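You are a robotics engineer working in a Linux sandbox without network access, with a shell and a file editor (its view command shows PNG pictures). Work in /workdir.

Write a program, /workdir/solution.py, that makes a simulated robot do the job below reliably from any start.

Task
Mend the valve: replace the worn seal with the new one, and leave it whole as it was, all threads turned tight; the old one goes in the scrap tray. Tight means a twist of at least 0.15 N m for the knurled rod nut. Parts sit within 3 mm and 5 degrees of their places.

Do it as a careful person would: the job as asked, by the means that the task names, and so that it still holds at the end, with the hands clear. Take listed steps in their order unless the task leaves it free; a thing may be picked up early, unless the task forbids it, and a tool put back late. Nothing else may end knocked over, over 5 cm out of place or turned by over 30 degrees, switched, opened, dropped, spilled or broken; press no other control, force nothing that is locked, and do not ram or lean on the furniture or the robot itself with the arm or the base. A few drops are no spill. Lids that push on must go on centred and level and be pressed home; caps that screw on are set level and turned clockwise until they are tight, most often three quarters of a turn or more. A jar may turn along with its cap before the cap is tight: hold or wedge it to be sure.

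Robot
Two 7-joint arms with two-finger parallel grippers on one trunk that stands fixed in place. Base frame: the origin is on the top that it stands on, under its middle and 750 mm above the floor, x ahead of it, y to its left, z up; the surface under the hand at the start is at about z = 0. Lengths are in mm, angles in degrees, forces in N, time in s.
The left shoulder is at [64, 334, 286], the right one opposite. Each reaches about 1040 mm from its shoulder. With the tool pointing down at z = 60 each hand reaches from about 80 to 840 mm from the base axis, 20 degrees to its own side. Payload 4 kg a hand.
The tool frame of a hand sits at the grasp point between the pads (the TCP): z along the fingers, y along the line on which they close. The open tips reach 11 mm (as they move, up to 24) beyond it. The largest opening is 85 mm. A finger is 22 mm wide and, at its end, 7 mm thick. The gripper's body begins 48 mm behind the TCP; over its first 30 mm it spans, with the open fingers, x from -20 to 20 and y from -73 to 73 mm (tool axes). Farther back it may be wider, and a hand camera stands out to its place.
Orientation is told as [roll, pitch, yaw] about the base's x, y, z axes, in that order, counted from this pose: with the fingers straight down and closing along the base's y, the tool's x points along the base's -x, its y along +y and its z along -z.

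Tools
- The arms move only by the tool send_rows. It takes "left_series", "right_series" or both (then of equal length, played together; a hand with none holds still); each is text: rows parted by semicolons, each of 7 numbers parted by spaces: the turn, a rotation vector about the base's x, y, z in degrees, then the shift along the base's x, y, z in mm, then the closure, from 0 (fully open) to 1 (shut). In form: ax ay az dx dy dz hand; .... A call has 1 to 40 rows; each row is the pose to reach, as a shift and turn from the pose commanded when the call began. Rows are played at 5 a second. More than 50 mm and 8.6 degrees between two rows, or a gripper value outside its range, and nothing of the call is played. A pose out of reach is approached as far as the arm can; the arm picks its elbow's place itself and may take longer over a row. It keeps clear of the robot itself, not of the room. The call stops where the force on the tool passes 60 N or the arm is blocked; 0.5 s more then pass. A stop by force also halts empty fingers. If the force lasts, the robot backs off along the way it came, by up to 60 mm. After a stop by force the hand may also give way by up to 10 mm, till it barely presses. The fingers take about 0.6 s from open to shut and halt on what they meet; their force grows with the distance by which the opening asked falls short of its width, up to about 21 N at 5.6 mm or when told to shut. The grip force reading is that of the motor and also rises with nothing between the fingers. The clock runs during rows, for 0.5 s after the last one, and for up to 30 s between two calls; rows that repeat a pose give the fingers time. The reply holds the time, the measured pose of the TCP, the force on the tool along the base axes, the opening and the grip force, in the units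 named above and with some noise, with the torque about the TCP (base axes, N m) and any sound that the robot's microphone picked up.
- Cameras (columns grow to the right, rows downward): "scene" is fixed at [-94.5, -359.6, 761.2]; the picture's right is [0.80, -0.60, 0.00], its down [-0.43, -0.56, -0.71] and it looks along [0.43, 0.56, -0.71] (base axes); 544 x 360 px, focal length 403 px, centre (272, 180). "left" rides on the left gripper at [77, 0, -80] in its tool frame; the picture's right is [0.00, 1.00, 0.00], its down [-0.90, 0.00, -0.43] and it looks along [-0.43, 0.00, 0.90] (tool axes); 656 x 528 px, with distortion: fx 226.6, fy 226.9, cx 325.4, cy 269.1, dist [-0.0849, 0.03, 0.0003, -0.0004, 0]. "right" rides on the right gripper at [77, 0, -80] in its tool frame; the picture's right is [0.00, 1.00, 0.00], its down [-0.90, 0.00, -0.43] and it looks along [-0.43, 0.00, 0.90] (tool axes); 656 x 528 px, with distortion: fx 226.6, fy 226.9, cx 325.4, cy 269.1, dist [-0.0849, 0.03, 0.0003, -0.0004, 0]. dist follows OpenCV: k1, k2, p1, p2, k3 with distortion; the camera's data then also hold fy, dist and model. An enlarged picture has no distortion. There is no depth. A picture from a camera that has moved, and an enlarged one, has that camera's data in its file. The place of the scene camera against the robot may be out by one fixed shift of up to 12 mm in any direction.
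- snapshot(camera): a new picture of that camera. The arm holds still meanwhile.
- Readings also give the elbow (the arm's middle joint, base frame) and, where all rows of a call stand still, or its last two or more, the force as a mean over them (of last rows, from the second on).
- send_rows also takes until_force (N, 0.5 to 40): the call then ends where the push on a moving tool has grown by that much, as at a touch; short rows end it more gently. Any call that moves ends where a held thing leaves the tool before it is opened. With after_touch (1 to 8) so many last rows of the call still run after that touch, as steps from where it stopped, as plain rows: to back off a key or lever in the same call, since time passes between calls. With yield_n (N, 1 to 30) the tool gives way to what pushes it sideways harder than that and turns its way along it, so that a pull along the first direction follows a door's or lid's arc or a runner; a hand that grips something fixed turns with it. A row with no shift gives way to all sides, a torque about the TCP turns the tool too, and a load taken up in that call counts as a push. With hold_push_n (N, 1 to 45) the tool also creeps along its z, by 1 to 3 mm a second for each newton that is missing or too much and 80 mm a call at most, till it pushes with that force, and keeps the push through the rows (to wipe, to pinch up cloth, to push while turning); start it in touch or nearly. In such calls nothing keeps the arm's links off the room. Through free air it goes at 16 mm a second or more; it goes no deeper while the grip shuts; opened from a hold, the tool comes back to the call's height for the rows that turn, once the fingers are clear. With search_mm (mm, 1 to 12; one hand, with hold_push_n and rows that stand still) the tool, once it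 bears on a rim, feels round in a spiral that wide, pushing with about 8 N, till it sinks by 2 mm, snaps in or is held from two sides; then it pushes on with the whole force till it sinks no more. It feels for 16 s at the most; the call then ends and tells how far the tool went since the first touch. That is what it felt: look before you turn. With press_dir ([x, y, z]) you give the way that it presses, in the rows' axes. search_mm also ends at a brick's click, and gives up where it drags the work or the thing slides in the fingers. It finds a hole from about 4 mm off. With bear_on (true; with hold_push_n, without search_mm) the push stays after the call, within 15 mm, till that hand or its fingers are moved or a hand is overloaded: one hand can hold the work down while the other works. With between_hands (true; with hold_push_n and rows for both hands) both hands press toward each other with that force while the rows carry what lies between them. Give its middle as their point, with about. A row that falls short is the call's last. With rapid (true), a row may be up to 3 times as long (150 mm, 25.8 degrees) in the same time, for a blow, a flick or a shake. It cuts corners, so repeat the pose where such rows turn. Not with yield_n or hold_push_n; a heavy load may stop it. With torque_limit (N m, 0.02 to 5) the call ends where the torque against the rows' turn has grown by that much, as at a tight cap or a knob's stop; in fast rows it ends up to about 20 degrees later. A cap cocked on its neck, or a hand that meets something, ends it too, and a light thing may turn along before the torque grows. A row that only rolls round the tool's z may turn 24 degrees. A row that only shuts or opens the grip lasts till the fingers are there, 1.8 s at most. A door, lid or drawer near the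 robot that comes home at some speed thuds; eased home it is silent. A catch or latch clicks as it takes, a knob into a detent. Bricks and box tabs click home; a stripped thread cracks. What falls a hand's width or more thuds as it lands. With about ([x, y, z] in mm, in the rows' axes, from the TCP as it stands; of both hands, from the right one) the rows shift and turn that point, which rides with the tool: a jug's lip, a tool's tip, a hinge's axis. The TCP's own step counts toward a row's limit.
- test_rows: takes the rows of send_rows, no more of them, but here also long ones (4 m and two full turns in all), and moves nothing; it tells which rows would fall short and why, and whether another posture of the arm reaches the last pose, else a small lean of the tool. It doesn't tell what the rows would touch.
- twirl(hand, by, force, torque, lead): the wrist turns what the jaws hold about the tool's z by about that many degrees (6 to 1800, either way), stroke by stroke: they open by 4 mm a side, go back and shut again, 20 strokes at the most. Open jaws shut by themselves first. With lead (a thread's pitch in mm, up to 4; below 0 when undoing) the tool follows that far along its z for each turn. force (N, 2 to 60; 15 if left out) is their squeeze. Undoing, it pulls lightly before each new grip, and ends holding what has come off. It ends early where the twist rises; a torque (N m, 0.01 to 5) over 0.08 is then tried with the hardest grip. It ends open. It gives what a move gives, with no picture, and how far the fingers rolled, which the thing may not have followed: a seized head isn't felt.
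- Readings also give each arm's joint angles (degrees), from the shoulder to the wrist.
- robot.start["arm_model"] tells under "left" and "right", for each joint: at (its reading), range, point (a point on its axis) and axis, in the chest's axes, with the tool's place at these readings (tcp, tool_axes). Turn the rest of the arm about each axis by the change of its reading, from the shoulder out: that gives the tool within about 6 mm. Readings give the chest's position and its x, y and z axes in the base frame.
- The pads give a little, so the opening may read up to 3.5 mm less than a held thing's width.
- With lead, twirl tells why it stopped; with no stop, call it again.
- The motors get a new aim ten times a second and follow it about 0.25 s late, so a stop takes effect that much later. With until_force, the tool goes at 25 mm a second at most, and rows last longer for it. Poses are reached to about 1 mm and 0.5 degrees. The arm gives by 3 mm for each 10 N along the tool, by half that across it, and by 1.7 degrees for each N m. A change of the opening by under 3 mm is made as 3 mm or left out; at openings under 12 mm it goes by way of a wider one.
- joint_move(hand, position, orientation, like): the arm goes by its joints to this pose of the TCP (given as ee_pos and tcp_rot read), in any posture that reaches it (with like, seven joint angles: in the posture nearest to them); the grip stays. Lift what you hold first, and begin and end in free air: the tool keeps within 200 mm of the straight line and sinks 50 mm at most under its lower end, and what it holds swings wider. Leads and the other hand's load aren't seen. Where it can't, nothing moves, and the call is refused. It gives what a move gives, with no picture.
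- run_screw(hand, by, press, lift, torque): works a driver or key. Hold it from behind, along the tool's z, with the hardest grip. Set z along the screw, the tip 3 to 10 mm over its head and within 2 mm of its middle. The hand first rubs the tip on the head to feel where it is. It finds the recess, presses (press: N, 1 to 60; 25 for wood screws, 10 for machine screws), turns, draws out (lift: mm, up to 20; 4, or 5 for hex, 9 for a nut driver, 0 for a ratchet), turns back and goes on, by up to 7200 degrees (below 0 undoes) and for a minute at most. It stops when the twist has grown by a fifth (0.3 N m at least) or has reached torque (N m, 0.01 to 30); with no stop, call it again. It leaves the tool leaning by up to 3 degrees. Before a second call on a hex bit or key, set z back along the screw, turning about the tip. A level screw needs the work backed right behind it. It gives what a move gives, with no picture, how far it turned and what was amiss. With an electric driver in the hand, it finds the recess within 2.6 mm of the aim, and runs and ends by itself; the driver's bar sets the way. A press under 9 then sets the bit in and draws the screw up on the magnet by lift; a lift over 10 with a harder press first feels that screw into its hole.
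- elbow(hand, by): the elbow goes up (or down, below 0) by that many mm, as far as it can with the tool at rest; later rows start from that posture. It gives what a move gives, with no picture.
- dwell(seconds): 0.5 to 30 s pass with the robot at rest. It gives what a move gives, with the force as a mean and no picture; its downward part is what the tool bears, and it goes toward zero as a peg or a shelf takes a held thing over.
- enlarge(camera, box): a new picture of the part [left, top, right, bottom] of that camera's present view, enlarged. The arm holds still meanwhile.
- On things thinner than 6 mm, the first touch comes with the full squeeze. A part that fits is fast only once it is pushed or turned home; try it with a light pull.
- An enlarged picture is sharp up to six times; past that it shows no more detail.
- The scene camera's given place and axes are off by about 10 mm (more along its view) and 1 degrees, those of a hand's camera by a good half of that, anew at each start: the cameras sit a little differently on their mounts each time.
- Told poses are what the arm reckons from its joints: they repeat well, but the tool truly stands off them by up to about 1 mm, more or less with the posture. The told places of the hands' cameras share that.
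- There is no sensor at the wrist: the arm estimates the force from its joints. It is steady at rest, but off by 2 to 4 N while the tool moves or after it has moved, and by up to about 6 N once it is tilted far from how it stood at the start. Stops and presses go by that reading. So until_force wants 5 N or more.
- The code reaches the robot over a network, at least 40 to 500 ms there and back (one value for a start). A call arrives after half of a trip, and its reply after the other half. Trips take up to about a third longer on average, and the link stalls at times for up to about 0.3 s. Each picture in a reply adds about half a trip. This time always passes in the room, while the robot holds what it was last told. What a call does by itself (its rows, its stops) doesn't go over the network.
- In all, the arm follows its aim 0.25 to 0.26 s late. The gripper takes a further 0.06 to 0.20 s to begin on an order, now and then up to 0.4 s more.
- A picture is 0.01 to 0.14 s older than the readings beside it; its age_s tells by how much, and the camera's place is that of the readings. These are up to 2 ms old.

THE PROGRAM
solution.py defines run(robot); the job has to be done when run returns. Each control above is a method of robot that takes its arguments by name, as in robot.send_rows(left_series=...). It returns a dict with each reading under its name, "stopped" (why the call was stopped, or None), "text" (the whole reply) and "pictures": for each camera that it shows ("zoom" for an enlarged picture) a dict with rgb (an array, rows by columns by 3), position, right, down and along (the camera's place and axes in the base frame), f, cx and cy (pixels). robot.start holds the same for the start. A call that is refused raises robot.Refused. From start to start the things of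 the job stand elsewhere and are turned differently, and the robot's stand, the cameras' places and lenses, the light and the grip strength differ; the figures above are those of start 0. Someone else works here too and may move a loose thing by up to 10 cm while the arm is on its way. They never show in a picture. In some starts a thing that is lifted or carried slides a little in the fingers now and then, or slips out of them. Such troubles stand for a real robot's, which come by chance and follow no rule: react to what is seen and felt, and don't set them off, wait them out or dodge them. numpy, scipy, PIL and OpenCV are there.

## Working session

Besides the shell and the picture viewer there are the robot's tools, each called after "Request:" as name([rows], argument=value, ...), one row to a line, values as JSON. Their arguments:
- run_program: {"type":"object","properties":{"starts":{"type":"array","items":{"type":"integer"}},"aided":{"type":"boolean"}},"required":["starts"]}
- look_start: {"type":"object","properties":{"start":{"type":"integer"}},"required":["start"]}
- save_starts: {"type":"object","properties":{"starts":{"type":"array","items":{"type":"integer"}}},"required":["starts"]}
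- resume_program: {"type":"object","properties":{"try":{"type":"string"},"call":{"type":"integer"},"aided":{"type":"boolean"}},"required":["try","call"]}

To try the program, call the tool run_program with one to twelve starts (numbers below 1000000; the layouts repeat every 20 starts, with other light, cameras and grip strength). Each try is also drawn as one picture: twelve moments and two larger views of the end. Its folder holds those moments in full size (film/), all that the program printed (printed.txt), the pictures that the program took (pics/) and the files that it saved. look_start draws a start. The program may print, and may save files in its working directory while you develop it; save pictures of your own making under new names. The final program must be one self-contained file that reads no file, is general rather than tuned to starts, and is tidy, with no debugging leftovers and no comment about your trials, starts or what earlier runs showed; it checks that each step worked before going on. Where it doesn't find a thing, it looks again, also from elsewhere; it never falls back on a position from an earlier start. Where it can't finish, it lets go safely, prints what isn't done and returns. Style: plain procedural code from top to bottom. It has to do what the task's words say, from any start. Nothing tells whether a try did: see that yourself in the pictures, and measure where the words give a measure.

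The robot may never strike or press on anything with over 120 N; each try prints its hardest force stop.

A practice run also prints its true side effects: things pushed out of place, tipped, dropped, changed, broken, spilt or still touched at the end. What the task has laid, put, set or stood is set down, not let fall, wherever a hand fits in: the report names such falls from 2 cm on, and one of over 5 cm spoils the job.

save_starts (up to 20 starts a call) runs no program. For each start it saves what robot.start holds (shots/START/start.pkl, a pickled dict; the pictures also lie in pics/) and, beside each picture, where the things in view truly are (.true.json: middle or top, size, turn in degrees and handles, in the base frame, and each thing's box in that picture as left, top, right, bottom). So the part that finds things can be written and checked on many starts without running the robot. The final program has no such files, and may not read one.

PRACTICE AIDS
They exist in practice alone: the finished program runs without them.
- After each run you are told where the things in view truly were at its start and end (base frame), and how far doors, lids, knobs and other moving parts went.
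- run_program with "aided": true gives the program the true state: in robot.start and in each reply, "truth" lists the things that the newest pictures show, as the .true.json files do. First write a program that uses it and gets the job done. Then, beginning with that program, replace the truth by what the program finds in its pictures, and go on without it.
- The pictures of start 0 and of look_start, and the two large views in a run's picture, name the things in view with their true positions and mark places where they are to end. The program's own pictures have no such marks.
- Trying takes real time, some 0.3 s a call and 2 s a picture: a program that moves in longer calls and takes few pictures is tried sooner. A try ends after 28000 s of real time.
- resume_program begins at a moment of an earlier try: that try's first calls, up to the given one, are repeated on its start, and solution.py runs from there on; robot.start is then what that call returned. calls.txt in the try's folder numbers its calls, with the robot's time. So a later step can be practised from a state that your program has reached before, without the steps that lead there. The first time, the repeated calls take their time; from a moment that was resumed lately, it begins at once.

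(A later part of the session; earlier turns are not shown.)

```bash
cd /workdir; cat src/g_find.py src/i_run.py
```

```text
# ---------------------------------------------------------------- finding things

def survey_views(job):
    return [make_view(job, *shot) for shot in job.survey]


def survey(job):
    """Pictures of the whole table from high above, by both hands."""
    job.survey = []
    for hand in sorted(HANDS, key=lambda hand: hand == job.main):
        side = np.sign(job.shoulder[hand][1])
        for x, y in ((480, 330), (520, 40), (300, 60), (170, -40)):
            travel(job, hand, hand_pose(job, hand, [x, side * y, HIGH]))
            job.survey.append((hand, measured(job, hand), ask(job, "snapshot", camera=hand)["pictures"][hand]))


def close_up(job, hand, centre, radius):
    """An enlarged picture of what lies within radius of a point."""
    pose = measured(job, hand)
    view = make_view(job, hand, pose, job.robot.start["pictures"][hand])
    size = np.array(view["rgb"].shape[1::-1])
    half = size * np.clip(radius * pixels_per_mm(view, centre) / size[1], 1 / 12, 1 / 2)
    middle = np.clip(project(view, centre), half, size - half)
    box = np.r_[middle - half, middle + half].round().astype(int).tolist()
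    return make_view(job, hand, pose, ask(job, "enlarge", camera=hand, box=box)["pictures"]["zoom"])


def view_of(job, hand, item, pose, spans):
    middle = item.shape[:, 0].mean(0)
    radius = np.linalg.norm(item.shape[:, 0] - middle, axis=1).max() + max(spans[:3]) + 4
    return close_up(job, hand, carry_points(pose, middle), radius)


def has_colour(view, colour, points):
    return sample(coloured(view, colour, True), project(view, points)[None]).mean() > 0.4


def look(job, hand, name, pose, spans, axes=np.eye(3), grain=1.2, hidden=False):
    """The thing's pose if a close-up shows it within spans of the given pose, else None. In the valve or in the
    fingers it is partly hidden, and cannot be mistaken for something else."""
    item = THINGS[name]
    view = view_of(job, hand, item, pose, spans)
    pose, quality = fit_shape(view, item.shape, pose, spans, axes, grain)
    if hidden:
        return pose if quality > 0.45 else None
    return pose if quality > 0.7 and has_colour(view, item.colour, carry_points(pose, item.face)) else None


def hand_for(job, point):
    """The main hand if it reaches the point, else the other."""
    return max(HANDS, key=lambda hand: (reaches(job, hand, point), hand == job.main))


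def viewpoint(job, hand, place, offset, twist):
    """The hand's pose at an offset from a place on the table, in its own axes, or as near to that as it reaches."""
    point = carry_points(hand_pose(job, hand, np.r_[place[:2], 0], twist), offset)
    return hand_pose(job, hand, within_reach(job, hand, point), twist)


def on_bare_mat(view, points):
    """The share of points that the picture shows on bare mat, whose tint is the same in light and shade."""
    if "bare" not in view:
        light = np.log(cv2.GaussianBlur(view["rgb"], (0, 0), 1.1) + 8.0)
        tint = light[..., 1] - light[..., 0]
        usual = np.median(np.append(tint[coloured(view, "mat") > 0], 0.5))
        view["bare"] = (np.abs(tint - usual) < 0.12 * usual).astype(np.float32)
    return sample(view["bare"], project(view, points)[None]).mean()


def likeness(views, item, pose):
    """How well a part at a pose accounts for pictures: by its colour, its edges, no mat inside it and its mark."""
    rims = item.solid[item.solid[:, 2, :2].any(1) & ~item.solid[:, 3].any(1)]
    if not has_colour(views[0], item.colour, carry_points(pose, 0.7 * rims[:, 0] + 0.3 * item.holds[0])):
        return 0.0
    inside = carry_points(pose, rims[:, 0] - rims[:, 2])
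    score = np.mean([match(view, item.solid, pose) - on_bare_mat(view, inside) for view in views])
    if item.mark and abs(pose[2, 2]) > 0.75:
        diameter, end = item.mark
        rings = np.vstack([ring(diameter, item.size[2] * Z, 1), ring(diameter, 0 * Z, -1)])
        score -= 0.3 * ((match(views[-1], rings, pose) > 0.27) != (end * pose[2, 2] > 0))
    return score


def recognise(views, item, expected, span):
    """The pose that fits pictures of a part best, however it lies within span of where it is expected, and its
    likeness. Of poses that look alike it is the one nearest to the expected. The first picture is from straight
    above; a second one tells a lean and a height."""
    solid, grain, fits = moved(item.solid, -item.holds[0]), max(1.5, span / 8), []
    for tilt, spin, yaw in itertools.product(TILTS, (0,) if item.round else (0, 90), (0, 90, 180, 270)):
        level = tilt % 180 == 0
        if (item.either_way and tilt > 90) or (level and spin + yaw > (0 if item.round else 90)):
            continue
        axes = turn(Z, yaw) @ turn(Y, tilt) @ turn(Z, spin)
        pose = frame(expected[:3, 3] - (solid[:, 0] @ axes[2]).min() * Z, axes)
        spans = [span, span, 0, 0, 0, 0 if level and item.round else 45]
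        pose = search_shape(views[0], solid, pose, np.eye(3), spans, grain)
        fits.append((refine_shape(views, solid, pose, np.eye(3), [0, 1, 5], grain), 0.0))
        if len(views) > 1:
            pose = search_shape(views[1], solid, pose, np.eye(3), [0, 0, 30, 0, 0, 0], grain)
        fits.append((refine_shape(views, solid, pose, np.eye(3), range(6), grain), 0.08))
    fits = [(pose @ upright(-item.holds[0], 180 * (pose[:3, 0] @ expected[:3, 0] < 0)),
             doubt + 0.02 * (1 - pose[:3, 2] @ expected[:3, 2])) for pose, doubt in fits]
    return max(((pose, likeness(views, item, pose) - doubt) for pose, doubt in fits), key=lambda fit: fit[1])


def blank_out(job, view, name):
    """Wipes the edges of look-alikes whose places are known out of a picture."""
    for other, pose in {**{nut: seat_of(job, nut) for nut in NUTS if nut in job.inside}, **job.where}.items():
        item = THINGS[other]
        if item.round and item.colour == THINGS[name].colour:
            top = carry_points(pose, item.size[2] * Z)
            radius = np.clip((item.size[0] / 2 + 1.5) * pixels_per_mm(view, top), 0, 500)
            cv2.circle(edge_field(view), project(view, top).astype(int).tolist(), int(radius), 0, -1)
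    return view


def examine(job, name, place, aside=0):
    """Looks at a place from high above. Gives the thing's pose that fits best there, and its likeness. A part that
    may have fallen is looked at from nearer as well; a fit that is sunk in the valve is only the valve's own shape."""
    hand, item = hand_for(job, place), THINGS[name]
    span = 15 + item.size[0] / 4
    travel(job, hand, viewpoint(job, hand, place, (77, 0, HIGH), aside))
    view = view_of(job, hand, item, frame(place), [span])
    if not (item.seat and name in job.lost):
        spans = [span, span, 0 if hand in job.calibrated else 8, 0, 0, 0 if item.round else 90]
        pose, quality = fit_shape(view, item.shape, frame(place), spans, grain=span / 15)
        return at_height(pose, 0), quality * has_colour(view, item.colour, carry_points(pose, item.face))

    def resting(point):
        return frame([*point[:2], max(place[2], footing(job, point))], job.lost[name][:3, :3])

    blank_out(job, view, name)
    pose, score = max((recognise([view], item, resting(place), span / k) for k in (1, 2.5)), key=lambda fit: fit[1])
    if score < 0.4:
        return pose, score
    expected, ground, valve = resting(carry_points(pose, item.holds[0])), slopes(heights(job)), job.where["valve"]
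    goals = [viewpoint(job, hand, expected[:3, 3], (0, 0, LOOK + place[2]), twist + aside) for twist in (0, -90, 90)]
    goals = [at_height(goal, max(goal[2, 3], free_level(job, hand, goal, goal, ground))) for goal in goals]
    travel(job, hand, min(goals, key=lambda goal: 3 * goal[2, 3] - distance(goal @ job.mount[hand], valve)))
    nearer = view_of(job, hand, item, frame(expected[:3, 3]), [20])
    pose, score = recognise([view, blank_out(job, nearer, name)], item, expected, 8)
    sunk = gap(boxes_of("valve", valve), carry_points(pose, item.solid[:, 0])) < -8
    return pose, 0.0 if sunk else score


def views_round(job, place):
    """Pictures of a place from high above, from three sides."""
    hand, views = hand_for(job, place), []
    for twist in (-90, 0, 90):
        travel(job, hand, viewpoint(job, hand, place, HIGH * Z, twist))
        picture = ask(job, "snapshot", camera=hand)["pictures"][hand]
        views.append(make_view(job, hand, measured(job, hand), picture))
    return views


def find(job, name):
    """Gives a thing's pose. It is sought near where it was lost or by the survey at hand, and then by new surveys."""
    last, seat = job.lost[name][:3, 3] if name in job.lost else None, THINGS[name].seat
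    for attempt in range(3):
        if attempt:
            survey(job)
        views = survey_views(job) if attempt or last is None else views_round(job, last)
        places = [place for place in likely_places(job, views, name, last)
                  if np.linalg.norm(place) > 70 and any(reaches(job, hand, place, -110) for hand in HANDS)
                  and all(np.linalg.norm(place[:2] - job.shoulder[hand]) > 60 for hand in HANDS)
                  and all(distance(frame(place), pose) > 15 for other, pose in job.where.items() if other != "tray")]
        places = places[:7 + 2 * attempt]
        if seat and name in job.lost:
            places[1:1] = carry_points(job.where["valve"], [[x, 0, seat[2] + 25] for x in (0, 26, -26)])
        best, needed = None, 0.65
        for place in places:
            try:
                pose, score = examine(job, name, place, (0, 25, -25)[(attempt + job.tries) % 3])
            except FAILURES:
                clear_hands(job)
                continue
            if score > needed and height_at(job.room, pose[None, :3, 3])[0] < 40:
                best, needed = pose, score
            if score > 0.78:
                break
        if best is not None:
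            return best
    raise Mishap(f"the {name} is not to be found")


def calibrate(job, hand):
    """Looks at the valve from all round. Only one mount of the camera and one valve pose agree with all the views."""
    valve, nuts = job.where["valve"], [[26, 0, 104], [-26, 0, 104]]
    sights = []
    for offset, twist in (((0, 60, 260), 0), ((0, -60, 260), 0), ((50, 0, 260), -90), ((0, 0, 146), -TWIST),
                          ((0, 0, 146), -40), ((0, 0, 146), 40), ((0, 0, 146), TWIST), ((0, 0, 260), 90)):
        travel(job, hand, viewpoint(job, hand, valve[:3, 3], offset, twist))
        view = close_up(job, hand, carry_points(valve, 100 * Z), 55)
        pose, quality = fit_shape(view, VALVE, valve, [20, 20, 14, 0, 0, 2], grain=1.8)
        if quality > 0.7:
            sights.append((view, project(view, carry_points(pose, nuts))))

    def misfit(guess):
        points = carry_points(upright([*guess[6:8], 0], guess[8]), nuts)
        change = frame(guess[:3], turn(guess[3:6], 1.0))
        errors = [(project(dict(view, pose=view["pose"] @ change), points) - pixels) / pixels_per_mm(view, points[0])
                  for view, pixels in sights]
        return np.r_[np.ravel(errors) / 0.2, guess[:3] / 5, guess[3:6] / 0.6]

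    if len(sights) >= 6:
        result = least_squares(misfit, np.r_[np.zeros(6), valve[:2, 3], heading(valve)], loss="soft_l1")
        if np.median(np.abs(result.fun)) < 1.5:
            job.mount[hand] = job.mount[hand] @ frame(result.x[:3], turn(result.x[3:6], 1.0))
            job.where["valve"] = upright([*result.x[6:8], 0], result.x[8])
            job.calibrated.add(hand)
            return
    raise Mishap(f"the {hand} camera's views of the valve don't agree")
# ---------------------------------------------------------------- the job

APART = ("first nut", "second nut", "cover", "piston", "barrel", "worn seal")
TOGETHER = ("new seal", "barrel", "piston", "cover", "first nut", "second nut")


def begin(robot):
    job = SimpleNamespace(robot=robot, now=dict(robot.start), main="left", held=None, holder=None, grip=None,
                          where={}, lost={}, inside=set(APART), tries=0, tried=[], survey=[],
                          room=None, aim={}, opening={}, mount={}, gain={}, shoulder={}, calibrated=set())
    for hand in HANDS:
        picture = robot.start["pictures"][hand]
        axes = Rotation.from_matrix(np.array([picture["right"], picture["down"], picture["along"]]).T).as_matrix()
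        job.aim[hand], job.opening[hand] = measured(job, hand), 85
        job.mount[hand] = np.linalg.inv(job.aim[hand]) @ frame(picture["position"], axes)
        job.gain[hand] = colour_gain(picture)
        job.shoulder[hand] = np.add(robot.start["arm_model"][hand]["point"][0], robot.start["chest position"])[:2]
    return job


def get_ready(job, _):
    """Finds the valve, the tray and the new seal, chooses the hand that does the work and calibrates the cameras."""
    job.where, job.room = {}, np.zeros(floor_points(CELL).shape[:2])
    clear_hands(job)
    survey(job)
    for name in ("valve", "tray", "new seal"):
        job.where[name] = find(job, name)
    map_room(job)
    valve, tray, seal = (job.where[name][:3, 3] for name in ("valve", "tray", "new seal"))
    job.main = max(HANDS, key=lambda hand: (reaches(job, hand, valve, 30), reaches(job, hand, tray, 15),
                                            reaches(job, hand, seal, 15), polar(job, hand, valve)[0]))
    for hand in sorted(HANDS, key=lambda hand: hand == job.main):
        calibrate(job, hand)
    for name in ("tray", "new seal"):
        pose, quality = examine(job, name, job.where[name][:3, 3])
        if quality < 0.7:
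            raise Mishap(f"the {name} is not where it was")
        job.where[name] = pose
    map_room(job)


def take_off(job, name):
    if name in job.inside:
        (unscrew if name.endswith("nut") else draw_off)(job, name)
        park(job, job.main, [job.main])


def scrap(job, name):
    """Sets the worn seal down in the tray, with whichever hand reaches it."""
    tray = job.where["tray"]
    hand = hand_for(job, tray[:3, 3])
    if name in job.where and footing(job, job.where[name][:3, 3]) == TRAY_FLOOR:
        return
    if name in job.inside:
        draw_off(job, name)
        if hand != job.main:
            park(job, job.main, HANDS)
    if not job.held:
        fetch(job, hand, name)
    travel(job, hand, at_height(hand_at(job, hand, name, tray, 0, (90, 270)), LOOK))
    seen = look(job, hand, "tray", tray, [15, 15, 0, 0, 0, 9], grain=2)
    if seen is None:
        lose(job, "tray", tray, "is not where it was")
    job.where["tray"] = seen
    set_down(job, hand, hand_at(job, hand, name, at_height(seen, TRAY_FLOOR), 0, (90, 270)))
    place = job.where.pop(name)
    if look(job, hand, "tray", seen, [15, 15, 0, 0, 0, 9], grain=2) is None:
        job.lost[name] = place
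        lose(job, "tray", seen, "is not where it was")
    if look(job, hand, name, place, [15, 15, 0, 0, 0, 0], hidden=True) is None:
        lose(job, name, place, "does not show in the tray")


def put_on(job, name):
    if name in job.inside:
        travel(job, job.main, at_height(over_seat(job, name), LOOK))
        if height_in_valve(job, name, 3, 6) > SEATED:
            take_off(job, name)
    if name.endswith("nut"):
        if name not in job.inside:
            start_nut(job, name)
        tighten(job, name)
    elif name not in job.inside:
        insert(job, name)
    height = height_in_valve(job, name, 0, 6)
    if height > SEATED:
        raise Mishap(f"the {name} sits {height:.1f} mm above its seat")


def recover(job):
    """Frees the hands after a mishap and finds again whatever is not where it should be."""
    free_hands(job)
    for name in sorted(job.lost, key=lambda name: name != "tray"):
        if name == "tray":
            job.where[name] = find(job, name)
        elif not (distance(job.lost[name], seat_of(job, name)) < 15 and in_seat(job, name)):
            put_right(job, name)
        del job.lost[name]


def attempt(job, step, name):
    """Does a step, and again after each mishap. Tells whether it is done."""
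    for job.tries in range(10):
        try:
            if job.tries:
                recover(job)
            step(job, name)
            return True
        except FAILURES as mishap:
            print(f"Mishap: {mishap}.")
    return False


def run(robot):
    job = begin(robot)
    steps = [(get_ready, "things")] + [(take_off, name) for name in APART[:-1]] + [(scrap, APART[-1])]
    steps += [(put_on, name) for name in TOGETHER]
    while steps and attempt(job, *steps[0]):
        steps.pop(0)
    for job.tries in range(3):
        try:
            free_hands(job)
            break
        except FAILURES as mishap:
            print(f"The hands are not clear: {mishap}.")
    if steps:
        print("Not done: " + "; ".join(f"{step.__name__.replace('_', ' ')} the {name}" for step, name in steps) + ".")
    else:
        print("The valve is mended, its nuts are tight and the worn seal is in the scrap tray.")
```

```bash
cd /workdir; cat src/h_handle.py
```

```text
# ---------------------------------------------------------------- handling parts

def lose(job, name, pose, why):
    """Notes that a thing has to be looked for near a pose, and breaks off the step."""
    job.where.pop(name, None)
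    job.inside.discard(name)
    job.lost[name] = pose
    raise Mishap(f"the {name} {why}")


def workable(job, hand, pose):
    return abs(twist_of(job, hand, pose)) <= TWIST + 10


def hand_at(job, hand, name, pose, opening, turns):
    """The hand's pose at a thing, turned against it by one of turns: where it has room and its wrist is at ease.
    After a mishap it comes from another side if it can."""
    ground, points = slopes(heights(job, without=name)), hand_points(opening)
    poses = [upright(pose[:3, 3] + THINGS[name].grasp * Z, heading(pose) + angle) for angle in turns]
    poses = [pose for pose in poses if workable(job, hand, pose)]
    liked = (0, 50, -50)[job.tries % 3] if len(poses) > 2 else 0
    return max(poses, key=lambda pose: min(clearance(ground, pose, points), 25)
               - abs(twist_of(job, hand, pose) - liked) / 30)


def grip_at(job, hand, name, pose):
    """The hand's pose round a part that stands on the table. An oblong one is taken across, and if there is room from
    the side that lets it go back into the valve the way round it was."""
    item, opening = THINGS[name], THINGS[name].pinch + 16
    if item.round:
        return hand_at(job, hand, name, pose, opening, range(0, 360, 15))
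    grasp = hand_at(job, hand, name, pose, opening, (0, 180))
    other = grasp @ upright([0, 0, 0], 180)
    if (not workable(job, hand, seat_of(job, name) @ np.linalg.inv(pose) @ grasp) and workable(job, hand, other)
            and clearance(slopes(heights(job, without=name)), other, hand_points(opening)) > 3):
        return other
    return grasp


def holds(job, hand, name):
    return abs(job.now[hand + "_gripper_width"] - THINGS[name].pinch) < 3.5


def check_grip(job):
    """Measures how the held part sits in the fingers."""
    name, pose = job.held, measured(job, job.holder)
    spans = [0, 2, 10, 0, 0, 0] if THINGS[name].round else [6, 2, 10, 0, 6, 2]
    seen = look(job, job.holder, name, pose @ job.grip, spans, pose[:3, :3], hidden=True)
    if seen is not None:
        job.grip = np.linalg.inv(pose) @ seen
    if seen is None or job.grip[2, 2] < np.cos(np.radians(2.5)):
        raise Mishap(f"the {name} does not sit right in the fingers")


def take_hold(job, hand, name, pose):
    job.held, job.holder, job.grip = name, hand, np.linalg.inv(measured(job, hand)) @ pose
    job.where.pop(name, None)
    job.inside.discard(name)


def pick(job, hand, name):
    """Measures a part on the table from above, then goes down and grips it."""
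    item, pose = THINGS[name], job.where[name]
    grasp = grip_at(job, hand, name, pose)
    set_jaws(job, hand, item.pinch + 16)
    travel(job, hand, at_height(grasp, LOOK))
    seen = look(job, hand, name, pose, [6, 6, 0, 0, 0, 0 if item.round else 6])
    if seen is None:
        lose(job, name, pose, "is not where it was")
    job.where[name] = seen
    grasp = upright(seen[:3, 3] + item.grasp * Z, heading(grasp) + heading(seen) - heading(pose))
    travel(job, hand, at_height(grasp, 70))
    if feel_to(job, hand, grasp[2, 3], 8, 5):
        lose(job, name, seen, "has something in the way of the fingers")
    set_jaws(job, hand, 0)
    if not holds(job, hand, name):
        lose(job, name, seen, "is not between the fingers")
    take_hold(job, hand, name, seen)
    check_grip(job)


def let_go(job, hand):
    """Opens the fingers round the part and draws them up."""
    name, job.held = job.held, None
    set_jaws(job, hand, THINGS[name].pinch + 10)
    glide(job, hand, at_height(job.aim[hand], LOOK))


def set_down(job, hand, goal):
    """Carries the held part to a pose of the hand, and lowers it until it stands."""
    name, floor = job.held, goal[2, 3] - THINGS[job.held].grasp
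    travel(job, hand, at_height(goal, goal[2, 3] + 48))
    touched = feel_to(job, hand, goal[2, 3] + 14, 8, 5) or feel_to(job, hand, goal[2, 3] - 6, 6, 1.5)
    if not touched or measured(job, hand)[2, 3] > goal[2, 3] + 11:
        job.room = np.maximum(job.room, 35 * covered(goal, 0, 0, 40))
        raise Mishap(f"the {name} found no level footing")
    pose = measured(job, hand) @ job.grip
    job.where[name] = upright([*pose[:2, 3], floor], heading(pose))
    let_go(job, hand)


def free_places(tops, radius, near):
    """Places on the mat, in front of the robot, with that much room round them: the nearest first."""
    floor = floor_points(CELL)
    places = floor[(ndimage.distance_transform_edt(tops == 0) * CELL > radius) & (floor[..., 0] > 60)]
    return places[np.argsort(np.linalg.norm(places - near, axis=1))]


def park(job, hand, hands, twists=(0, -30, 30, -60, 60, -85, 85)):
    """Sets the held part down on a free patch of the mat, near the valve and in reach of those hands."""
    item, tops, start = THINGS[job.held], heights(job), job.aim[hand]
    ground, points = slopes(tops), hand_points(item.pinch + 16)
    low = max(free_level(job, hand, start, start, ground) + 5, 170)
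    for room, margin, ceiling, count in ((35, 25, low, 400), (35, 10, HIGH, None), (15, 5, HIGH, None)):
        places = [place for place in free_places(tops, item.size[:2].max() / 2 + room, job.where["valve"][:3, 3])
                  if all(reaches(job, each, place, 20) for each in hands)]
        for place, twist in itertools.product(places[:count], twists):
            goal = hand_pose(job, hand, place + item.grasp * Z, twist)
            if clearance(ground, goal, points) > margin and free_level(job, hand, start, goal, ground) <= ceiling:
                return set_down(job, hand, goal)
    raise Mishap(f"there is no free place for the {job.held}")


def fetch(job, hand, name):
    """Picks a part up from the table; the other hand passes it over first if it lies out of reach."""
    if not reaches(job, hand, job.where[name][:3, 3]):
        helper = hand_for(job, job.where[name][:3, 3])
        pick(job, helper, name)
        park(job, helper, HANDS)
    pick(job, hand, name)


# ---------------------------------------------------------------- parts that have fallen

def righting_lean(item, grip, most):
    """The hand's lean about its y, up to most, that brings a held part nearest to upright, and the tilt then left."""
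    leans = np.radians(np.arange(-30, TIPPING + 1, 2).clip(-most, most))
    up = grip[2, 2] * np.cos(leans) - grip[0, 2] * np.sin(leans)
    tilts = np.arccos((np.abs(up) if item.either_way else up).clip(-1, 1))
    best = np.argmin(tilts + 0.3 * np.abs(leans))
    return np.degrees([leans[best], tilts[best]])


def open_places(job, hand, points, lean, room):
    """Poses at which the leaning hand brings its lowest point down on the mat, with room for it and for the forearm.
    First come those that both hands reach, from the valve outwards."""
    tops, lean = heights(job), frame([0, 0, 0], turn(Y, lean))
    ground, level = slopes(tops), -carry_points(lean, points)[:, 2].min()
    places = free_places(tops, room, job.where["valve"][:3, 3])[job.tries::3]
    places = [place for place in places if reaches(job, hand, place, 40)]
    for place in sorted(places, key=lambda place: not all(reaches(job, each, place, 20) for each in HANDS)):
        for twist in (-45, 45, 0, -20, 20, -70, 70):
            goal = hand_pose(job, hand, place + level * Z, twist) @ lean
            forearm = np.linspace(wrist_of(goal) - 60 * Z, [*job.shoulder[hand], 750], 12)[:6]
            if (reaches(job, hand, wrist_of(goal), 10) and abs(twist_of(job, hand, goal)) < 120
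                    and min(clearance(ground, goal, points), clearance(ground, np.eye(4), forearm)) > 10):
                yield goal


def grasps(job, name, pose):
    """Ways to take a part however it lies, the best first: hand, opening and the hand's pose. A good one has room,
    meets the part squarely, can bring it upright and has not been tried there before."""
    item, obstacles, ground, ranked = THINGS[name], boxes(job), slopes(job.room), []
    if footing(job, pose[:3, 3]) != TRAY_FLOOR:
        obstacles.append((job.where["tray"], *THINGS["tray"].size))
    most = {hand: next((lean for lean in (TIPPING, 40) for _ in open_places(job, hand, hand_points(50), lean, 35)), 0)
            for hand in HANDS}
    solid, enough = carry_points(pose, item.solid[::3, 0]), max(35, np.degrees(np.arccos(pose[2, 2].clip(-1, 1))) - 65)
    for yaw, lean, hold, depth in itertools.product(range(0, 360, 6), LEANS, range(len(item.holds)), (17, 21)):
        axes, point = turn(Z, yaw) @ turn(Y, lean), carry_points(pose, item.holds[hold])
        across = np.abs(axes[:, 1] @ pose[:3, :3])
        skew = min(across[2], np.hypot(*across[:2])) if item.round else np.linalg.norm(np.sort(across)[:2])
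        local = (solid - point) @ axes
        back = max(depth, local[:, 2].max() - 15)
        sides = local[(np.abs(local[:, 0]) < 15) & (local[:, 2] > back - 26), 1]
        if skew > 0.6 or len(sides) < 10 or np.ptp(sides) > 77:
            continue
        opening = np.ptp(sides) + 8
        grasp, points = frame(point + axes @ [-3, (sides.min() + sides.max()) / 2, back], axes), hand_points(opening)
        grasp[2, 3] += max(0, footing(job, point) + 2 - carry_points(grasp, points)[:, 2].min())
        above = clearance(ground, grasp, points)
        room = min(gap(obstacles, carry_points(grasp, points)), max(above, above / 6), 8)
        cost = 20 * skew + abs(lean) / 15 + 3 * (hold > 0) + depth / 3 - room - min(room, 0)
        cost += 25 * sum(distance(grasp, old) < 25 and np.linalg.norm(axes - old[:3, :3]) < 0.6 for old in job.tried)
        for hand in HANDS:
            twist = abs(twist_of(job, hand, grasp))
            if twist < 165 and reaches(job, hand, wrist_of(grasp), -10):
                tilt = righting_lean(item, np.linalg.inv(grasp) @ pose, most[hand])[1]
                total = cost + tilt / 10 + 5 * (tilt > enough) + twist / 60 + (hand != job.main)
                ranked.append((total, hand, opening, grasp))
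    return [way[1:] for way in sorted(ranked, key=lambda way: way[0])]


def take_up(job, name, pose):
    """Grips a part however it lies. It counts as held if the fingers close on about its width."""
    clear_hands(job)
    for hand, opening, grasp in grasps(job, name, pose)[:200:5]:
        if can_travel(job, hand, grasp):
            break
    else:
        raise Mishap(f"the {name} lies out of reach")
    job.tried.append(grasp)
    set_jaws(job, hand, opening)
    travel(job, hand, at_height(grasp, grasp[2, 3] + 50))
    feel_to(job, hand, grasp[2, 3], 8, 4)
    set_jaws(job, hand, 0)
    if max(5, opening - 22) < job.now[hand + "_gripper_width"] < opening - 2 or holds(job, hand, name):
        job.held, job.holder, job.grip = name, hand, np.linalg.inv(measured(job, hand)) @ pose


def landings(job, hand):
    """Poses at which to set the held part down: as nearly upright as can be, carried no higher than need be, and with
    much room round it."""
    start, ground, points = job.aim[hand], slopes(heights(job)), laden_points(job, hand)
    for most in (TIPPING, 40, 0):
        lean = righting_lean(THINGS[job.held], job.grip, most)[0]
        ranked = [(max(150, free_level(job, hand, start, goal, ground)) // 50 - room / 20, goal) for room in (60, 35)
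                  for goal in itertools.islice(open_places(job, hand, points, lean, room), 0, 120, 3)]
        yield from [goal for _, goal in sorted(ranked, key=lambda way: way[0])[:15]]


def lay_down(job, hand):
    """Lifts the held part, however it sits in the fingers, and sets it down in the open. One that sticks is left;
    one for which there is no room goes straight down again."""
    start = job.aim[hand]
    level = raised(job, hand, start, min(200, free_level(job, hand, start, start, slopes(heights(job)))))[2, 3]
    if level > start[2, 3] and feel_to(job, hand, level, 25, 4):
        return
    goal = next((goal for goal in landings(job, hand) if can_travel(job, hand, goal)), None)
    if goal is None:
        goal = at_height(start, -carry_points(at_height(start, 0), laden_points(job, hand))[:, 2].min())
    else:
        travel(job, hand, at_height(goal, goal[2, 3] + 50))
    if not feel_to(job, hand, goal[2, 3] + 12, 8, 5):
        feel_to(job, hand, goal[2, 3] - 3, 7, 2)


def free_hands(job):
    """Sets down what is still held, and takes both hands up and aside."""
    if job.held:
        hand = job.holder
        set_jaws(job, hand, 0)
        if job.now[hand + "_gripper_width"] > 5:
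            lay_down(job, hand)
        job.lost[job.held], job.held = measured(job, hand) @ job.grip, None
    for hand in HANDS:
        if job.aim[hand][2, 3] < LOOK - 10 or job.opening[hand] == 0:
            set_jaws(job, hand, min(85, job.now[hand + "_gripper_width"] + 10))
    clear_hands(job)


def put_right(job, name):
    """Finds a lost part. Till it stands upright with room round it, it is taken up and set down in the open."""
    item = THINGS[name]
    for moves in range(8):
        pose = job.lost[name] = find(job, name)
        place = carry_points(pose, item.holds[0])
        standing = upright([*place[:2], footing(job, place)], heading(pose))
        if pose[2, 2] > np.cos(np.radians(10)) and abs(pose[2, 3] - standing[2, 3]) < 5:
            hand = hand_for(job, place)
            grasp = grip_at(job, hand, name, standing)
            roomy = clearance(slopes(heights(job)), grasp, hand_points(item.pinch + 16)) > 3
            if moves or (roomy and standing[2, 3] == 0 and reaches(job, hand, place)):
                job.where[name] = standing
                return
        take_up(job, name, pose)
        free_hands(job)
    raise Mishap(f"the {name} does not stay upright")


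# ---------------------------------------------------------------- working on the valve

def over_seat(job, name):
    """The main hand's pose at a part in the valve: its fingers stay clear of the rods."""
    return hand_at(job, job.main, name, seat_of(job, name), 0, (0, 180))


def height_in_valve(job, name, about, span):
    """How far above its seat a part sits."""
    seat = seat_of(job, name)
    seen = look(job, job.main, name, at_height(seat, seat[2, 3] + about), [0, 0, span, 0, 0, 0], grain=0.8, hidden=True)
    if seen is None and job.held:
        raise Mishap(f"the {name} is not in line with its place")
    if seen is None or seen[2, 3] < seat[2, 3] - 4:
        lose(job, name, seat, "does not show in its place")
    return seen[2, 3] - seat[2, 3]


def reach_in(job, name, pose):
    """Comes down round a part in the valve with open fingers. Gives the part's height over its seat."""
    hand, item = job.main, THINGS[name]
    travel(job, hand, at_height(pose, LOOK))
    height = height_in_valve(job, name, 3, 6)
    if feel_to(job, hand, item.seat[2] + max(height, 0) + item.grasp, 8, 5):
        lose(job, name, seat_of(job, name), "has something in the way of the fingers")
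    return height


def grip_in_valve(job, name, opening=0.0):
    set_jaws(job, job.main, opening)
    if not holds(job, job.main, name):
        lose(job, name, seat_of(job, name), "is not between the fingers")


def in_seat(job, name):
    """Tells by sight and by feel whether a lost part has fallen back into its place in the valve."""
    set_jaws(job, job.main, THINGS[name].pinch + 16)
    try:
        reach_in(job, name, over_seat(job, name))
        grip_in_valve(job, name)
        job.inside.add(name)
    except Mishap:
        job.inside.discard(name)
    set_jaws(job, job.main, THINGS[name].pinch + 16)
    rise(job, job.main)
    return name in job.inside


def draw_off(job, name):
    """Grips a part in the valve and draws it up off the rods."""
    hand, item, seat = job.main, THINGS[name], seat_of(job, name)
    set_jaws(job, hand, item.pinch + 16)
    height = reach_in(job, name, over_seat(job, name))
    grip_in_valve(job, name)
    take_hold(job, hand, name, at_height(seat, seat[2, 3] + height))
    if feel_to(job, hand, ROD_TOP + 19 + item.grasp, 40, 4):
        raise Mishap(f"the {name} sticks")


def lower_into(job, name, goal, rest):
    """Threads the held part onto the rods, the needle or the bore, down to rest above its seat. It is measured once
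    more above them, since it may have slid on the way."""
    hand, item = job.main, THINGS[name]
    travel(job, hand, at_height(goal, ROD_TOP + 19) @ frame(-job.grip[:3, 3]))
    check_grip(job)
    level = item.seat[2] + rest - job.grip[2, 3]
    glide(job, hand, at_height(goal, 8 + (NEEDLE_TOP if name == "new seal" else ROD_TOP)) @ frame(-job.grip[:3, 3]))
    for searching in (False, True):
        if searching:
            play(job, hand, [job.aim[hand]] * 5, hold_push_n=10, search_mm=4)
        else:
            feel_to(job, hand, level - 4, 12, 1.5)
        higher = measured(job, hand)[2, 3] - level
        if higher < 1.3 or higher < 12 and height_in_valve(job, name, rest + higher / 2, higher / 2 + 1) < rest + 1.8:
            return
    raise Mishap(f"the {name} does not go on")


def insert(job, name):
    fetch(job, job.main, name)
    goal = over_seat(job, name)
    if not THINGS[name].round:
        goals = [upright(goal[:3, 3], heading(job.where["valve"]) - heading(job.grip) + angle) for angle in (0, 180)]
        goal = next(goal for goal in goals if workable(job, job.main, goal))
    lower_into(job, name, goal, 0)
    job.inside.add(name)
    let_go(job, job.main)


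def arc(job, name, way, rise=0.0, count=20):
    """Poses that turn the main hand through its whole range about a nut's rod, anticlockwise (way 1) or clockwise."""
    start, centre = job.aim[job.main], seat_of(job, name)[:3, 3]
    return [upright(centre + rise * share * Z, 2 * TWIST * way * share) @ frame(-centre) @ start
            for share in [*np.linspace(0, 1, count + 1), 1]]


def stroke(job, name, way, rise=0.0, **options):
    play(job, job.main, arc(job, name, way, rise), **options)


def unscrew(job, name):
    """Turns a nut off, stroke by stroke, until a light pull lifts it."""
    hand, seat = job.main, seat_of(job, name)
    set_jaws(job, hand, NUT_OPENING)
    height = reach_in(job, name, hand_pose(job, hand, seat[:3, 3], -TWIST))
    for _ in range(int(THREAD / LEAD) + 6):
        grip_in_valve(job, name)
        stroke(job, name, 1, LEAD)
        height = height_in_valve(job, name, height + LEAD, 2)
        if height > THREAD - 0.8:
            start, pull = job.aim[hand], job.now[hand + "_wrist_force"][2]
            play(job, hand, [at_height(start, start[2, 3] + 3.5)] * 3)
            if job.now[hand + "_wrist_force"][2] > pull - 4.5:
                return take_hold(job, hand, name, at_height(seat, seat[2, 3] + height + 3.5))
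            play(job, hand, [start])
        set_jaws(job, hand, NUT_OPENING)
        stroke(job, name, -1)
    raise Mishap(f"the {name} does not come off")


def start_nut(job, name):
    """Sets a nut on its rod and turns it in under a light push."""
    fetch(job, job.main, name)
    lower_into(job, name, hand_pose(job, job.main, seat_of(job, name)[:3, 3], TWIST), THREAD)
    stroke(job, name, -1, -LEAD, hold_push_n=6)
    job.held = None
    job.inside.add(name)
    set_jaws(job, job.main, NUT_OPENING)
    glide(job, job.main, at_height(job.aim[job.main], LOOK))


def run_down(job, name):
    """Turns a nut down until it is on the cover and has stood still while the pads slipped round it. Gives the twist
    at which they slipped."""
    hand, item, seat = job.main, THINGS[name], seat_of(job, name)
    set_jaws(job, hand, NUT_OPENING)
    levels = [reach_in(job, name, hand_pose(job, hand, seat[:3, 3], TWIST))]
    for _ in range(int(THREAD / LEAD) + 8):
        grip_in_valve(job, name)
        stroke(job, name, -1, -np.clip(levels[-1], 0, LEAD))
        twist = PAD_TWIST * job.now[hand + "_grip_force"]
        levels.append(height_in_valve(job, name, levels[-1], 2))
        set_jaws(job, hand, NUT_OPENING)
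        if len(levels) > 3 and levels[-3] - levels[-1] < 0.6 * LEAD:
            stays = levels[-4] - levels[-1] < 0.6 * LEAD
            if levels[-1] < (SEATED if stays else SEATED / 2):
                return twist
            if stays:
                break
        stroke(job, name, 1, seat[2, 3] + max(levels[-1], 0) + item.grasp - job.aim[hand][2, 3])
    raise Mishap(f"the {name} does not go down its thread")


def cinch(job, name):
    """Twists a seated nut harder than a weak grip alone can, by bearing on it from the side as well. Gives the twist
    at which the pad slipped. The stroke may end early, where the other pad lifts off."""
    hand, twist = job.main, 0.0
    reach_in(job, name, hand_pose(job, hand, seat_of(job, name)[:3, 3], TWIST))
    grip_in_valve(job, name)
    poses = [pose @ frame(np.interp(row, (0, 5, 25, 30), (0, 1, 1, 0)) * np.array(BEARING))
             for row, pose in enumerate(arc(job, name, -1, count=30))]
    with contextlib.suppress(Mishap):
        for first in range(0, len(poses), 8):
            play(job, hand, poses[first:first + 8])
            push = np.linalg.norm(job.now[hand + "_wrist_force"][:2])
            twist = max(twist, PAD_TWIST * push * holds(job, hand, name))
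    set_jaws(job, hand, NUT_OPENING)
    return twist


def tighten(job, name):
    twist = run_down(job, name)
    if twist < 1.4 * TIGHT:
        twist = max(twist, cinch(job, name), cinch(job, name))
    glide(job, job.main, at_height(job.aim[job.main], LOOK))
    if twist < TIGHT:
        raise Mishap(f"the {name} got a twist of only {twist:.2f} N m")
```

```bash
cd /workdir; cat dev/t11.py; cat dev/v0.py | head -80; cat dev/ed.py; cat dev/x_tip.py; cat dev/x_drop.py; ls runs | tail -5
```

```text
exec(open('/workdir/dev/v0.py').read())
import json,os
def leaflet(layout):
    for d in glob.glob('/workdir/shots/*'):
        if int(d.split('/')[-1])%20==layout:
            for f in glob.glob(d+'/pics/*.true.json'):
                for t in json.load(open(f))['things']:
                    if t['name']=='valve leaflet': return upright([*t['centre'][:2],0],t['yaw'])
def tent(P):
    g=np.stack(np.meshgrid(np.linspace(-210,210,43),np.linspace(-96,96,21)),-1).reshape(-1,2)
    return carry_points(P,np.c_[g,265*(1-np.abs(g[:,1])/96.5)])
runs=[r.split('/')[-1] for r in sorted(glob.glob('/workdir/runs/03[0-9]_*')) if os.path.exists(r+'/log.txt')]
seen={}; ims=[]
for run in runs: seen[int(run.split('start')[1])%20]=run
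for lay,run in sorted(seen.items()):
    job=rebuild(run,96); T=tent(leaflet(lay)); g=slopes(job.room)
    err=T[:,2]-height_at(g,T); 
    print(lay,run,'under-estimate max %.0f share>15 %.3f'%(err.max(),(err>15).mean()),'free cells',(job.room==0).sum())
    im=mapimg(job.room,3).copy()
    for p in carry_points(leaflet(lay),[[x,y,0] for x in(-210,210) for y in (-96,96)]): cv2.circle(im,(int((AREA[3]-p[1])*.3),int((AREA[1]-p[0])*.3)),3,(255,255,255),-1)
    cv2.putText(im,str(lay),(4,230),0,0.7,(255,255,255),2); ims.append(im)
mosaic(ims,4,sys.argv[1])
import glob,pickle,sys,time
for f in sorted(glob.glob('/workdir/src/*.py')): exec(compile(open(f).read(),f,'exec'))
def mkview(pic,pose,gain=np.ones(3,np.float32)): return make_view(SimpleNamespace(mount={0:np.eye(4)},gain={0:gain}),0,pose,pic)
def load(f): return pickle.load(open(f,'rb'))
def ortho(view,pose,half,res=0.1):
    g=np.arange(-half[0],half[0],res); h=np.arange(-half[1],half[1],res)
    P=np.stack([*np.meshgrid(g,h),np.zeros((len(h),len(g)))],-1)
    return sample(view['rgb'],project(view,carry_points(pose,P)))
def overlay(view,shape,pose,col=(255,0,255),img=None):
    im=view['rgb'].clip(0,255).astype(np.uint8) if img is None else img
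    p,n=seen_edges(view,shape,pose)
    for u in project(view,p): cv2.circle(im,(int(u[0]*16),int(u[1]*16)),14,col,-1,cv2.LINE_AA,4)
    return im
def mosaic(ims,cols,f='/tmp/m.png',sc=1):
    h=max(i.shape[0] for i in ims); w=max(i.shape[1] for i in ims)
    W=np.zeros((h*((len(ims)+cols-1)//cols),w*cols,3),np.uint8)
    for k,i in enumerate(ims): W[h*(k//cols):h*(k//cols)+i.shape[0],w*(k%cols):w*(k%cols)+i.shape[1]]=i.clip(0,255)
    cv2.imwrite(f,cv2.resize(W,None,fx=sc,fy=sc,interpolation=cv2.INTER_AREA)[...,::-1])
def radial(view,pose,rs):
    out=[]
    for r in rs:
        sh=ring(2*r,[0,0,0],1); p,n=seen_edges(view,sh,pose)
        out.append(edge_response(edge_field(view),project(view,p)[None],n).mean())
    return np.array(out)
def mapimg(t,sc=4):
    im=cv2.applyColorMap((np.sqrt(t.clip(0,320)/320)*255).astype(np.uint8),cv2.COLORMAP_TURBO)[::-1,::-1,::-1]
    return cv2.resize(im,None,fx=sc,fy=sc,interpolation=cv2.INTER_NEAREST)
def pk(run,n):
    d=load(glob.glob(f'/workdir/runs/{run}/p{n:04d}.pkl')[0]); d['pic']['rgb']=np.ascontiguousarray(cv2.imdecode(d['pic']['rgb'],1)[...,::-1])
    d['view']=mkview(d['pic'],d['pose']@d['mount'],d.get('gain',np.ones(3,np.float32))); return d
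def rebuild(run,n):
    """job as it stood at picture n"""
    ns=[int(l.split()[0]) for l in open(f'/workdir/runs/{run}/calls.txt') if 'snapshot' in l][:8]
    have=sorted(int(f[-8:-4]) for f in glob.glob(f'/workdir/runs/{run}/p*.pkl'))
    n=max(k for k in have if k<=n); d=pk(run,n)
    cal=90
    job=SimpleNamespace(inside=set(),lost={},main='left',tried=[],now={'left_gripper_width':30,'right_gripper_width':30},where=dict(pk(run,max(k for k in have if k<=cal+6))['where']),mount={},gain={},survey=[],shoulder={'left':np.array([64,334.]),'right':np.array([64,-334.])},held=None,tries=0,opening={'left':0,'right':0},aim={})
    for k in [k for k in have if k<cal+6]:
        e=load(f'/workdir/runs/{run}/p{k:04d}.pkl'); job.mount[e['hand']]=e['mount']; job.gain[e['hand']]=e.get('gain',np.ones(3,np.float32))
    for k in ns:
        e=pk(run,k); job.survey.append((e['hand'],e['pose'],e['pic']))
    map_room(job); job.where=dict(d['where']); job.aim[d['hand']]=d['pose']; job.hand=d['hand']; job.held=d['held']; job.grip=d['grip']
    return job
def sub(p,a,b,n=1):
    p='/workdir/'+p; s=open(p).read(); assert a in s,(p,a); open(p,'w').write(s.replace(a,b) if n==0 else s.replace(a,b,n))
def cut(p,a,b,new):
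    p='/workdir/'+p; s=open(p).read(); i=s.index(a); j=s.index(b,i) if b else len(s); open(p,'w').write(s[:i]+new+s[j:])


# ======== experiment: parts laid on their sides
import random as _rnd
def _tip(job, name):
    if name not in job.where: return
    if job.tries: return
    hand = job.main
    fetch(job, hand, name)
    lean = _rnd.choice([70, 72])
    goals = list(itertools.islice(open_places(job, hand, laden_points(job, hand), lean, 35), 0, 200, 5)); _rnd.shuffle(goals)
    goal = next((g for g in goals if can_travel(job, hand, g)), None)
    if goal is None:
        _log('## NO ROOM TO TIP', name); park(job, hand, [hand]); return
    travel(job, hand, at_height(goal, goal[2, 3] + 35))
    job.lost[name], job.held = measured(job, hand) @ job.grip, None
    _log('## DROP', name, _f(job.lost[name][:3, 3], 0))
    set_jaws(job, hand, THINGS[name].pinch + 14)
    raise Mishap('tipped')
_recover = recover
def recover(job):
    names = list(job.lost) + ([job.held] if job.held else [])
    _recover(job)
    for n in names: _log('## FOUND', n, 'inside' if n in job.inside else 'ok' if n in job.where else '?')
def run(robot):
    job = begin(robot); _rnd.seed(int(robot.start['left_ee_pos'][0] * 10))
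    global print
    say = print; print = lambda *a, **k: None
    try:
        steps = [(get_ready, 'things')] + [(take_off, n) for n in APART[:-1]]
        steps += [(_tip, n) for n in ('piston', 'first nut', 'piston', 'cover', 'piston', 'new seal', 'barrel', 'piston')]
        for step, name in steps:
            n0, t0 = _L['n'], job.now['time_s']
            ok = attempt(job, step, name)
            if step is _tip: say(name, 'ok' if ok else 'FAILED', 'tries', job.tries, '%.0f s' % (job.now['time_s'] - t0), end='; ')
            if not ok: job.lost.clear(); free_hands(job)
            if job.now['time_s'] > 2400: break
    except Exception as e:
        _log(_tb.format_exc()); say('EXC', repr(e)[:200])


# ======== experiment: drops at random moments of a carry
import random as _rnd
_D = dict(rows=None, n=0, p=0.9, armed=False, limit=16)
_play = play
def play(job, hand, poses, **options):
    moving = np.linalg.norm(poses[-1][:3, 3] - job.aim[hand][:3, 3]) > 2
    if job.held and hand == job.holder and _D['rows'] is not None and moving and 'hold_push_n' not in options:
        step = 1 if 'until_force' not in options else 0.35
        if _D['rows'] < len(poses) * step:
            k = int(_D['rows'] / step); _D['rows'] = None; _D['n'] += 1; name = job.held
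            poses = list(poses[:k + 4]); key = hand + '_series'
            rows = series(job, hand, poses)[key].split('; ')
            rows = rows[:k] + [' '.join(r.split()[:6] + ['%.3f' % max(0, 1 - (THINGS[name].pinch + 14) / 85)]) for r in rows[k:]]
            rel = (np.linalg.inv(job.where['valve']) @ poses[min(k, len(poses) - 1)])[:3, 3]
            ask(job, 'send_rows', **{key: '; '.join(rows + rows[-1:])}, **options); job.aim[hand] = measured(job, hand)
            _log('## DROP', _D['n'], name, 'at', _f(rel, 0), 'base', _f(job.aim[hand][:3, 3], 0))
            if job.aim[hand][2, 3] > 140: set_jaws(job, hand, 0)
            else: job.opening[hand] = THINGS[name].pinch + 14
            raise Mishap('forced drop')
        _D['rows'] -= len(poses) * step
    return _play(job, hand, poses, **options)
_take = take_hold
def take_hold(job, hand, name, pose):
    _take(job, hand, name, pose); _D['rows'] = None
    if _D['armed'] and _rnd.random() < _D['p']: _D['rows'] = _rnd.choice([_rnd.uniform(2, 8), _rnd.uniform(8, 24)]); _D['armed'] = False
_recover = recover
def recover(job):
    names = list(job.lost) + ([job.held] if job.held else [])
    _recover(job)
    for n in names: _log('## FOUND', n, 'inside' if n in job.inside else 'ok' if n in job.where else '?')
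def _nut(job, name):
    fetch(job, job.main, name) if name not in job.inside else take_off(job, name)
    if job.held:
        travel(job, job.main, at_height(hand_pose(job, job.main, seat_of(job, name)[:3, 3], TWIST), 146)); park(job, job.main, [job.main])
_find = find
class _Stop(Exception): pass
_survey = survey
def survey(job):
    _D['surveys'] = _D.get('surveys', 0) + 1
    if job.lost and _D['surveys'] > 1: raise Mishap('not to be found (short)')
    _survey(job)
def find(job, name):
    _D['surveys'] = 0
    try: return _find(job, name)
    except Mishap as m:
        if 'not to be found' in str(m):
            _log('## UNFOUND', name)
            for tw in (-90, 0, 90):
                travel(job, job.main, hand_pose(job, job.main, job.where['valve'][:3, 3] + 220 * Z, tw)); close_up(job, job.main, job.where['valve'][:3, 3] + 40 * Z, 110)
                _log('## TRUTH', _L['T'])
            raise _Stop(name)
        raise
def run(robot):
    job = begin(robot); _rnd.seed(int(robot.start['left_ee_pos'][0] * 10) + int(_time.time()))
    global print
    say = print; print = lambda *a, **k: None
    try:
        steps = [(get_ready, 'things'), (take_off, 'first nut'), (take_off, 'second nut')]
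        cycle = [(_nut, 'first nut'), (take_off, 'cover'), (take_off, 'piston'), (_nut, 'second nut'), (take_off, 'barrel'), (take_off, 'worn seal'), (put_on, 'new seal'), (_nut, 'first nut'), (put_on, 'barrel'), (put_on, 'piston'), (put_on, 'cover')]
        steps += cycle + [(s, {'worn seal': 'new seal', 'new seal': 'worn seal'}.get(n, n)) for s, n in cycle]
        dead = set()
        for step, name in steps:
            if name in dead or (step is put_on and 'barrel' in dead and name in ('piston', 'cover')): continue
            _D['armed'] = True; n0 = _L['n']
            try: ok = attempt(job, step, name)
            except _Stop as e: ok = False; name = e.args[0]
            if not ok:
                say('FAILED', step.__name__, name, n0, _L['n']); _log('## FAILED', name); dead.add(name); job.lost.clear(); _D['armed'] = False; _D['rows'] = None
                if step is get_ready or len(dead) > 2: break
                free_hands(job)
            if _D['n'] >= _D['limit'] or job.now['time_s'] > 2600: break
    except Exception as e:
        _log(_tb.format_exc()); say('EXC', repr(e)[:200])
    say('drops', _D['n'])
039_start342
039_start344
039_start347
039_start352
039_start356
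```

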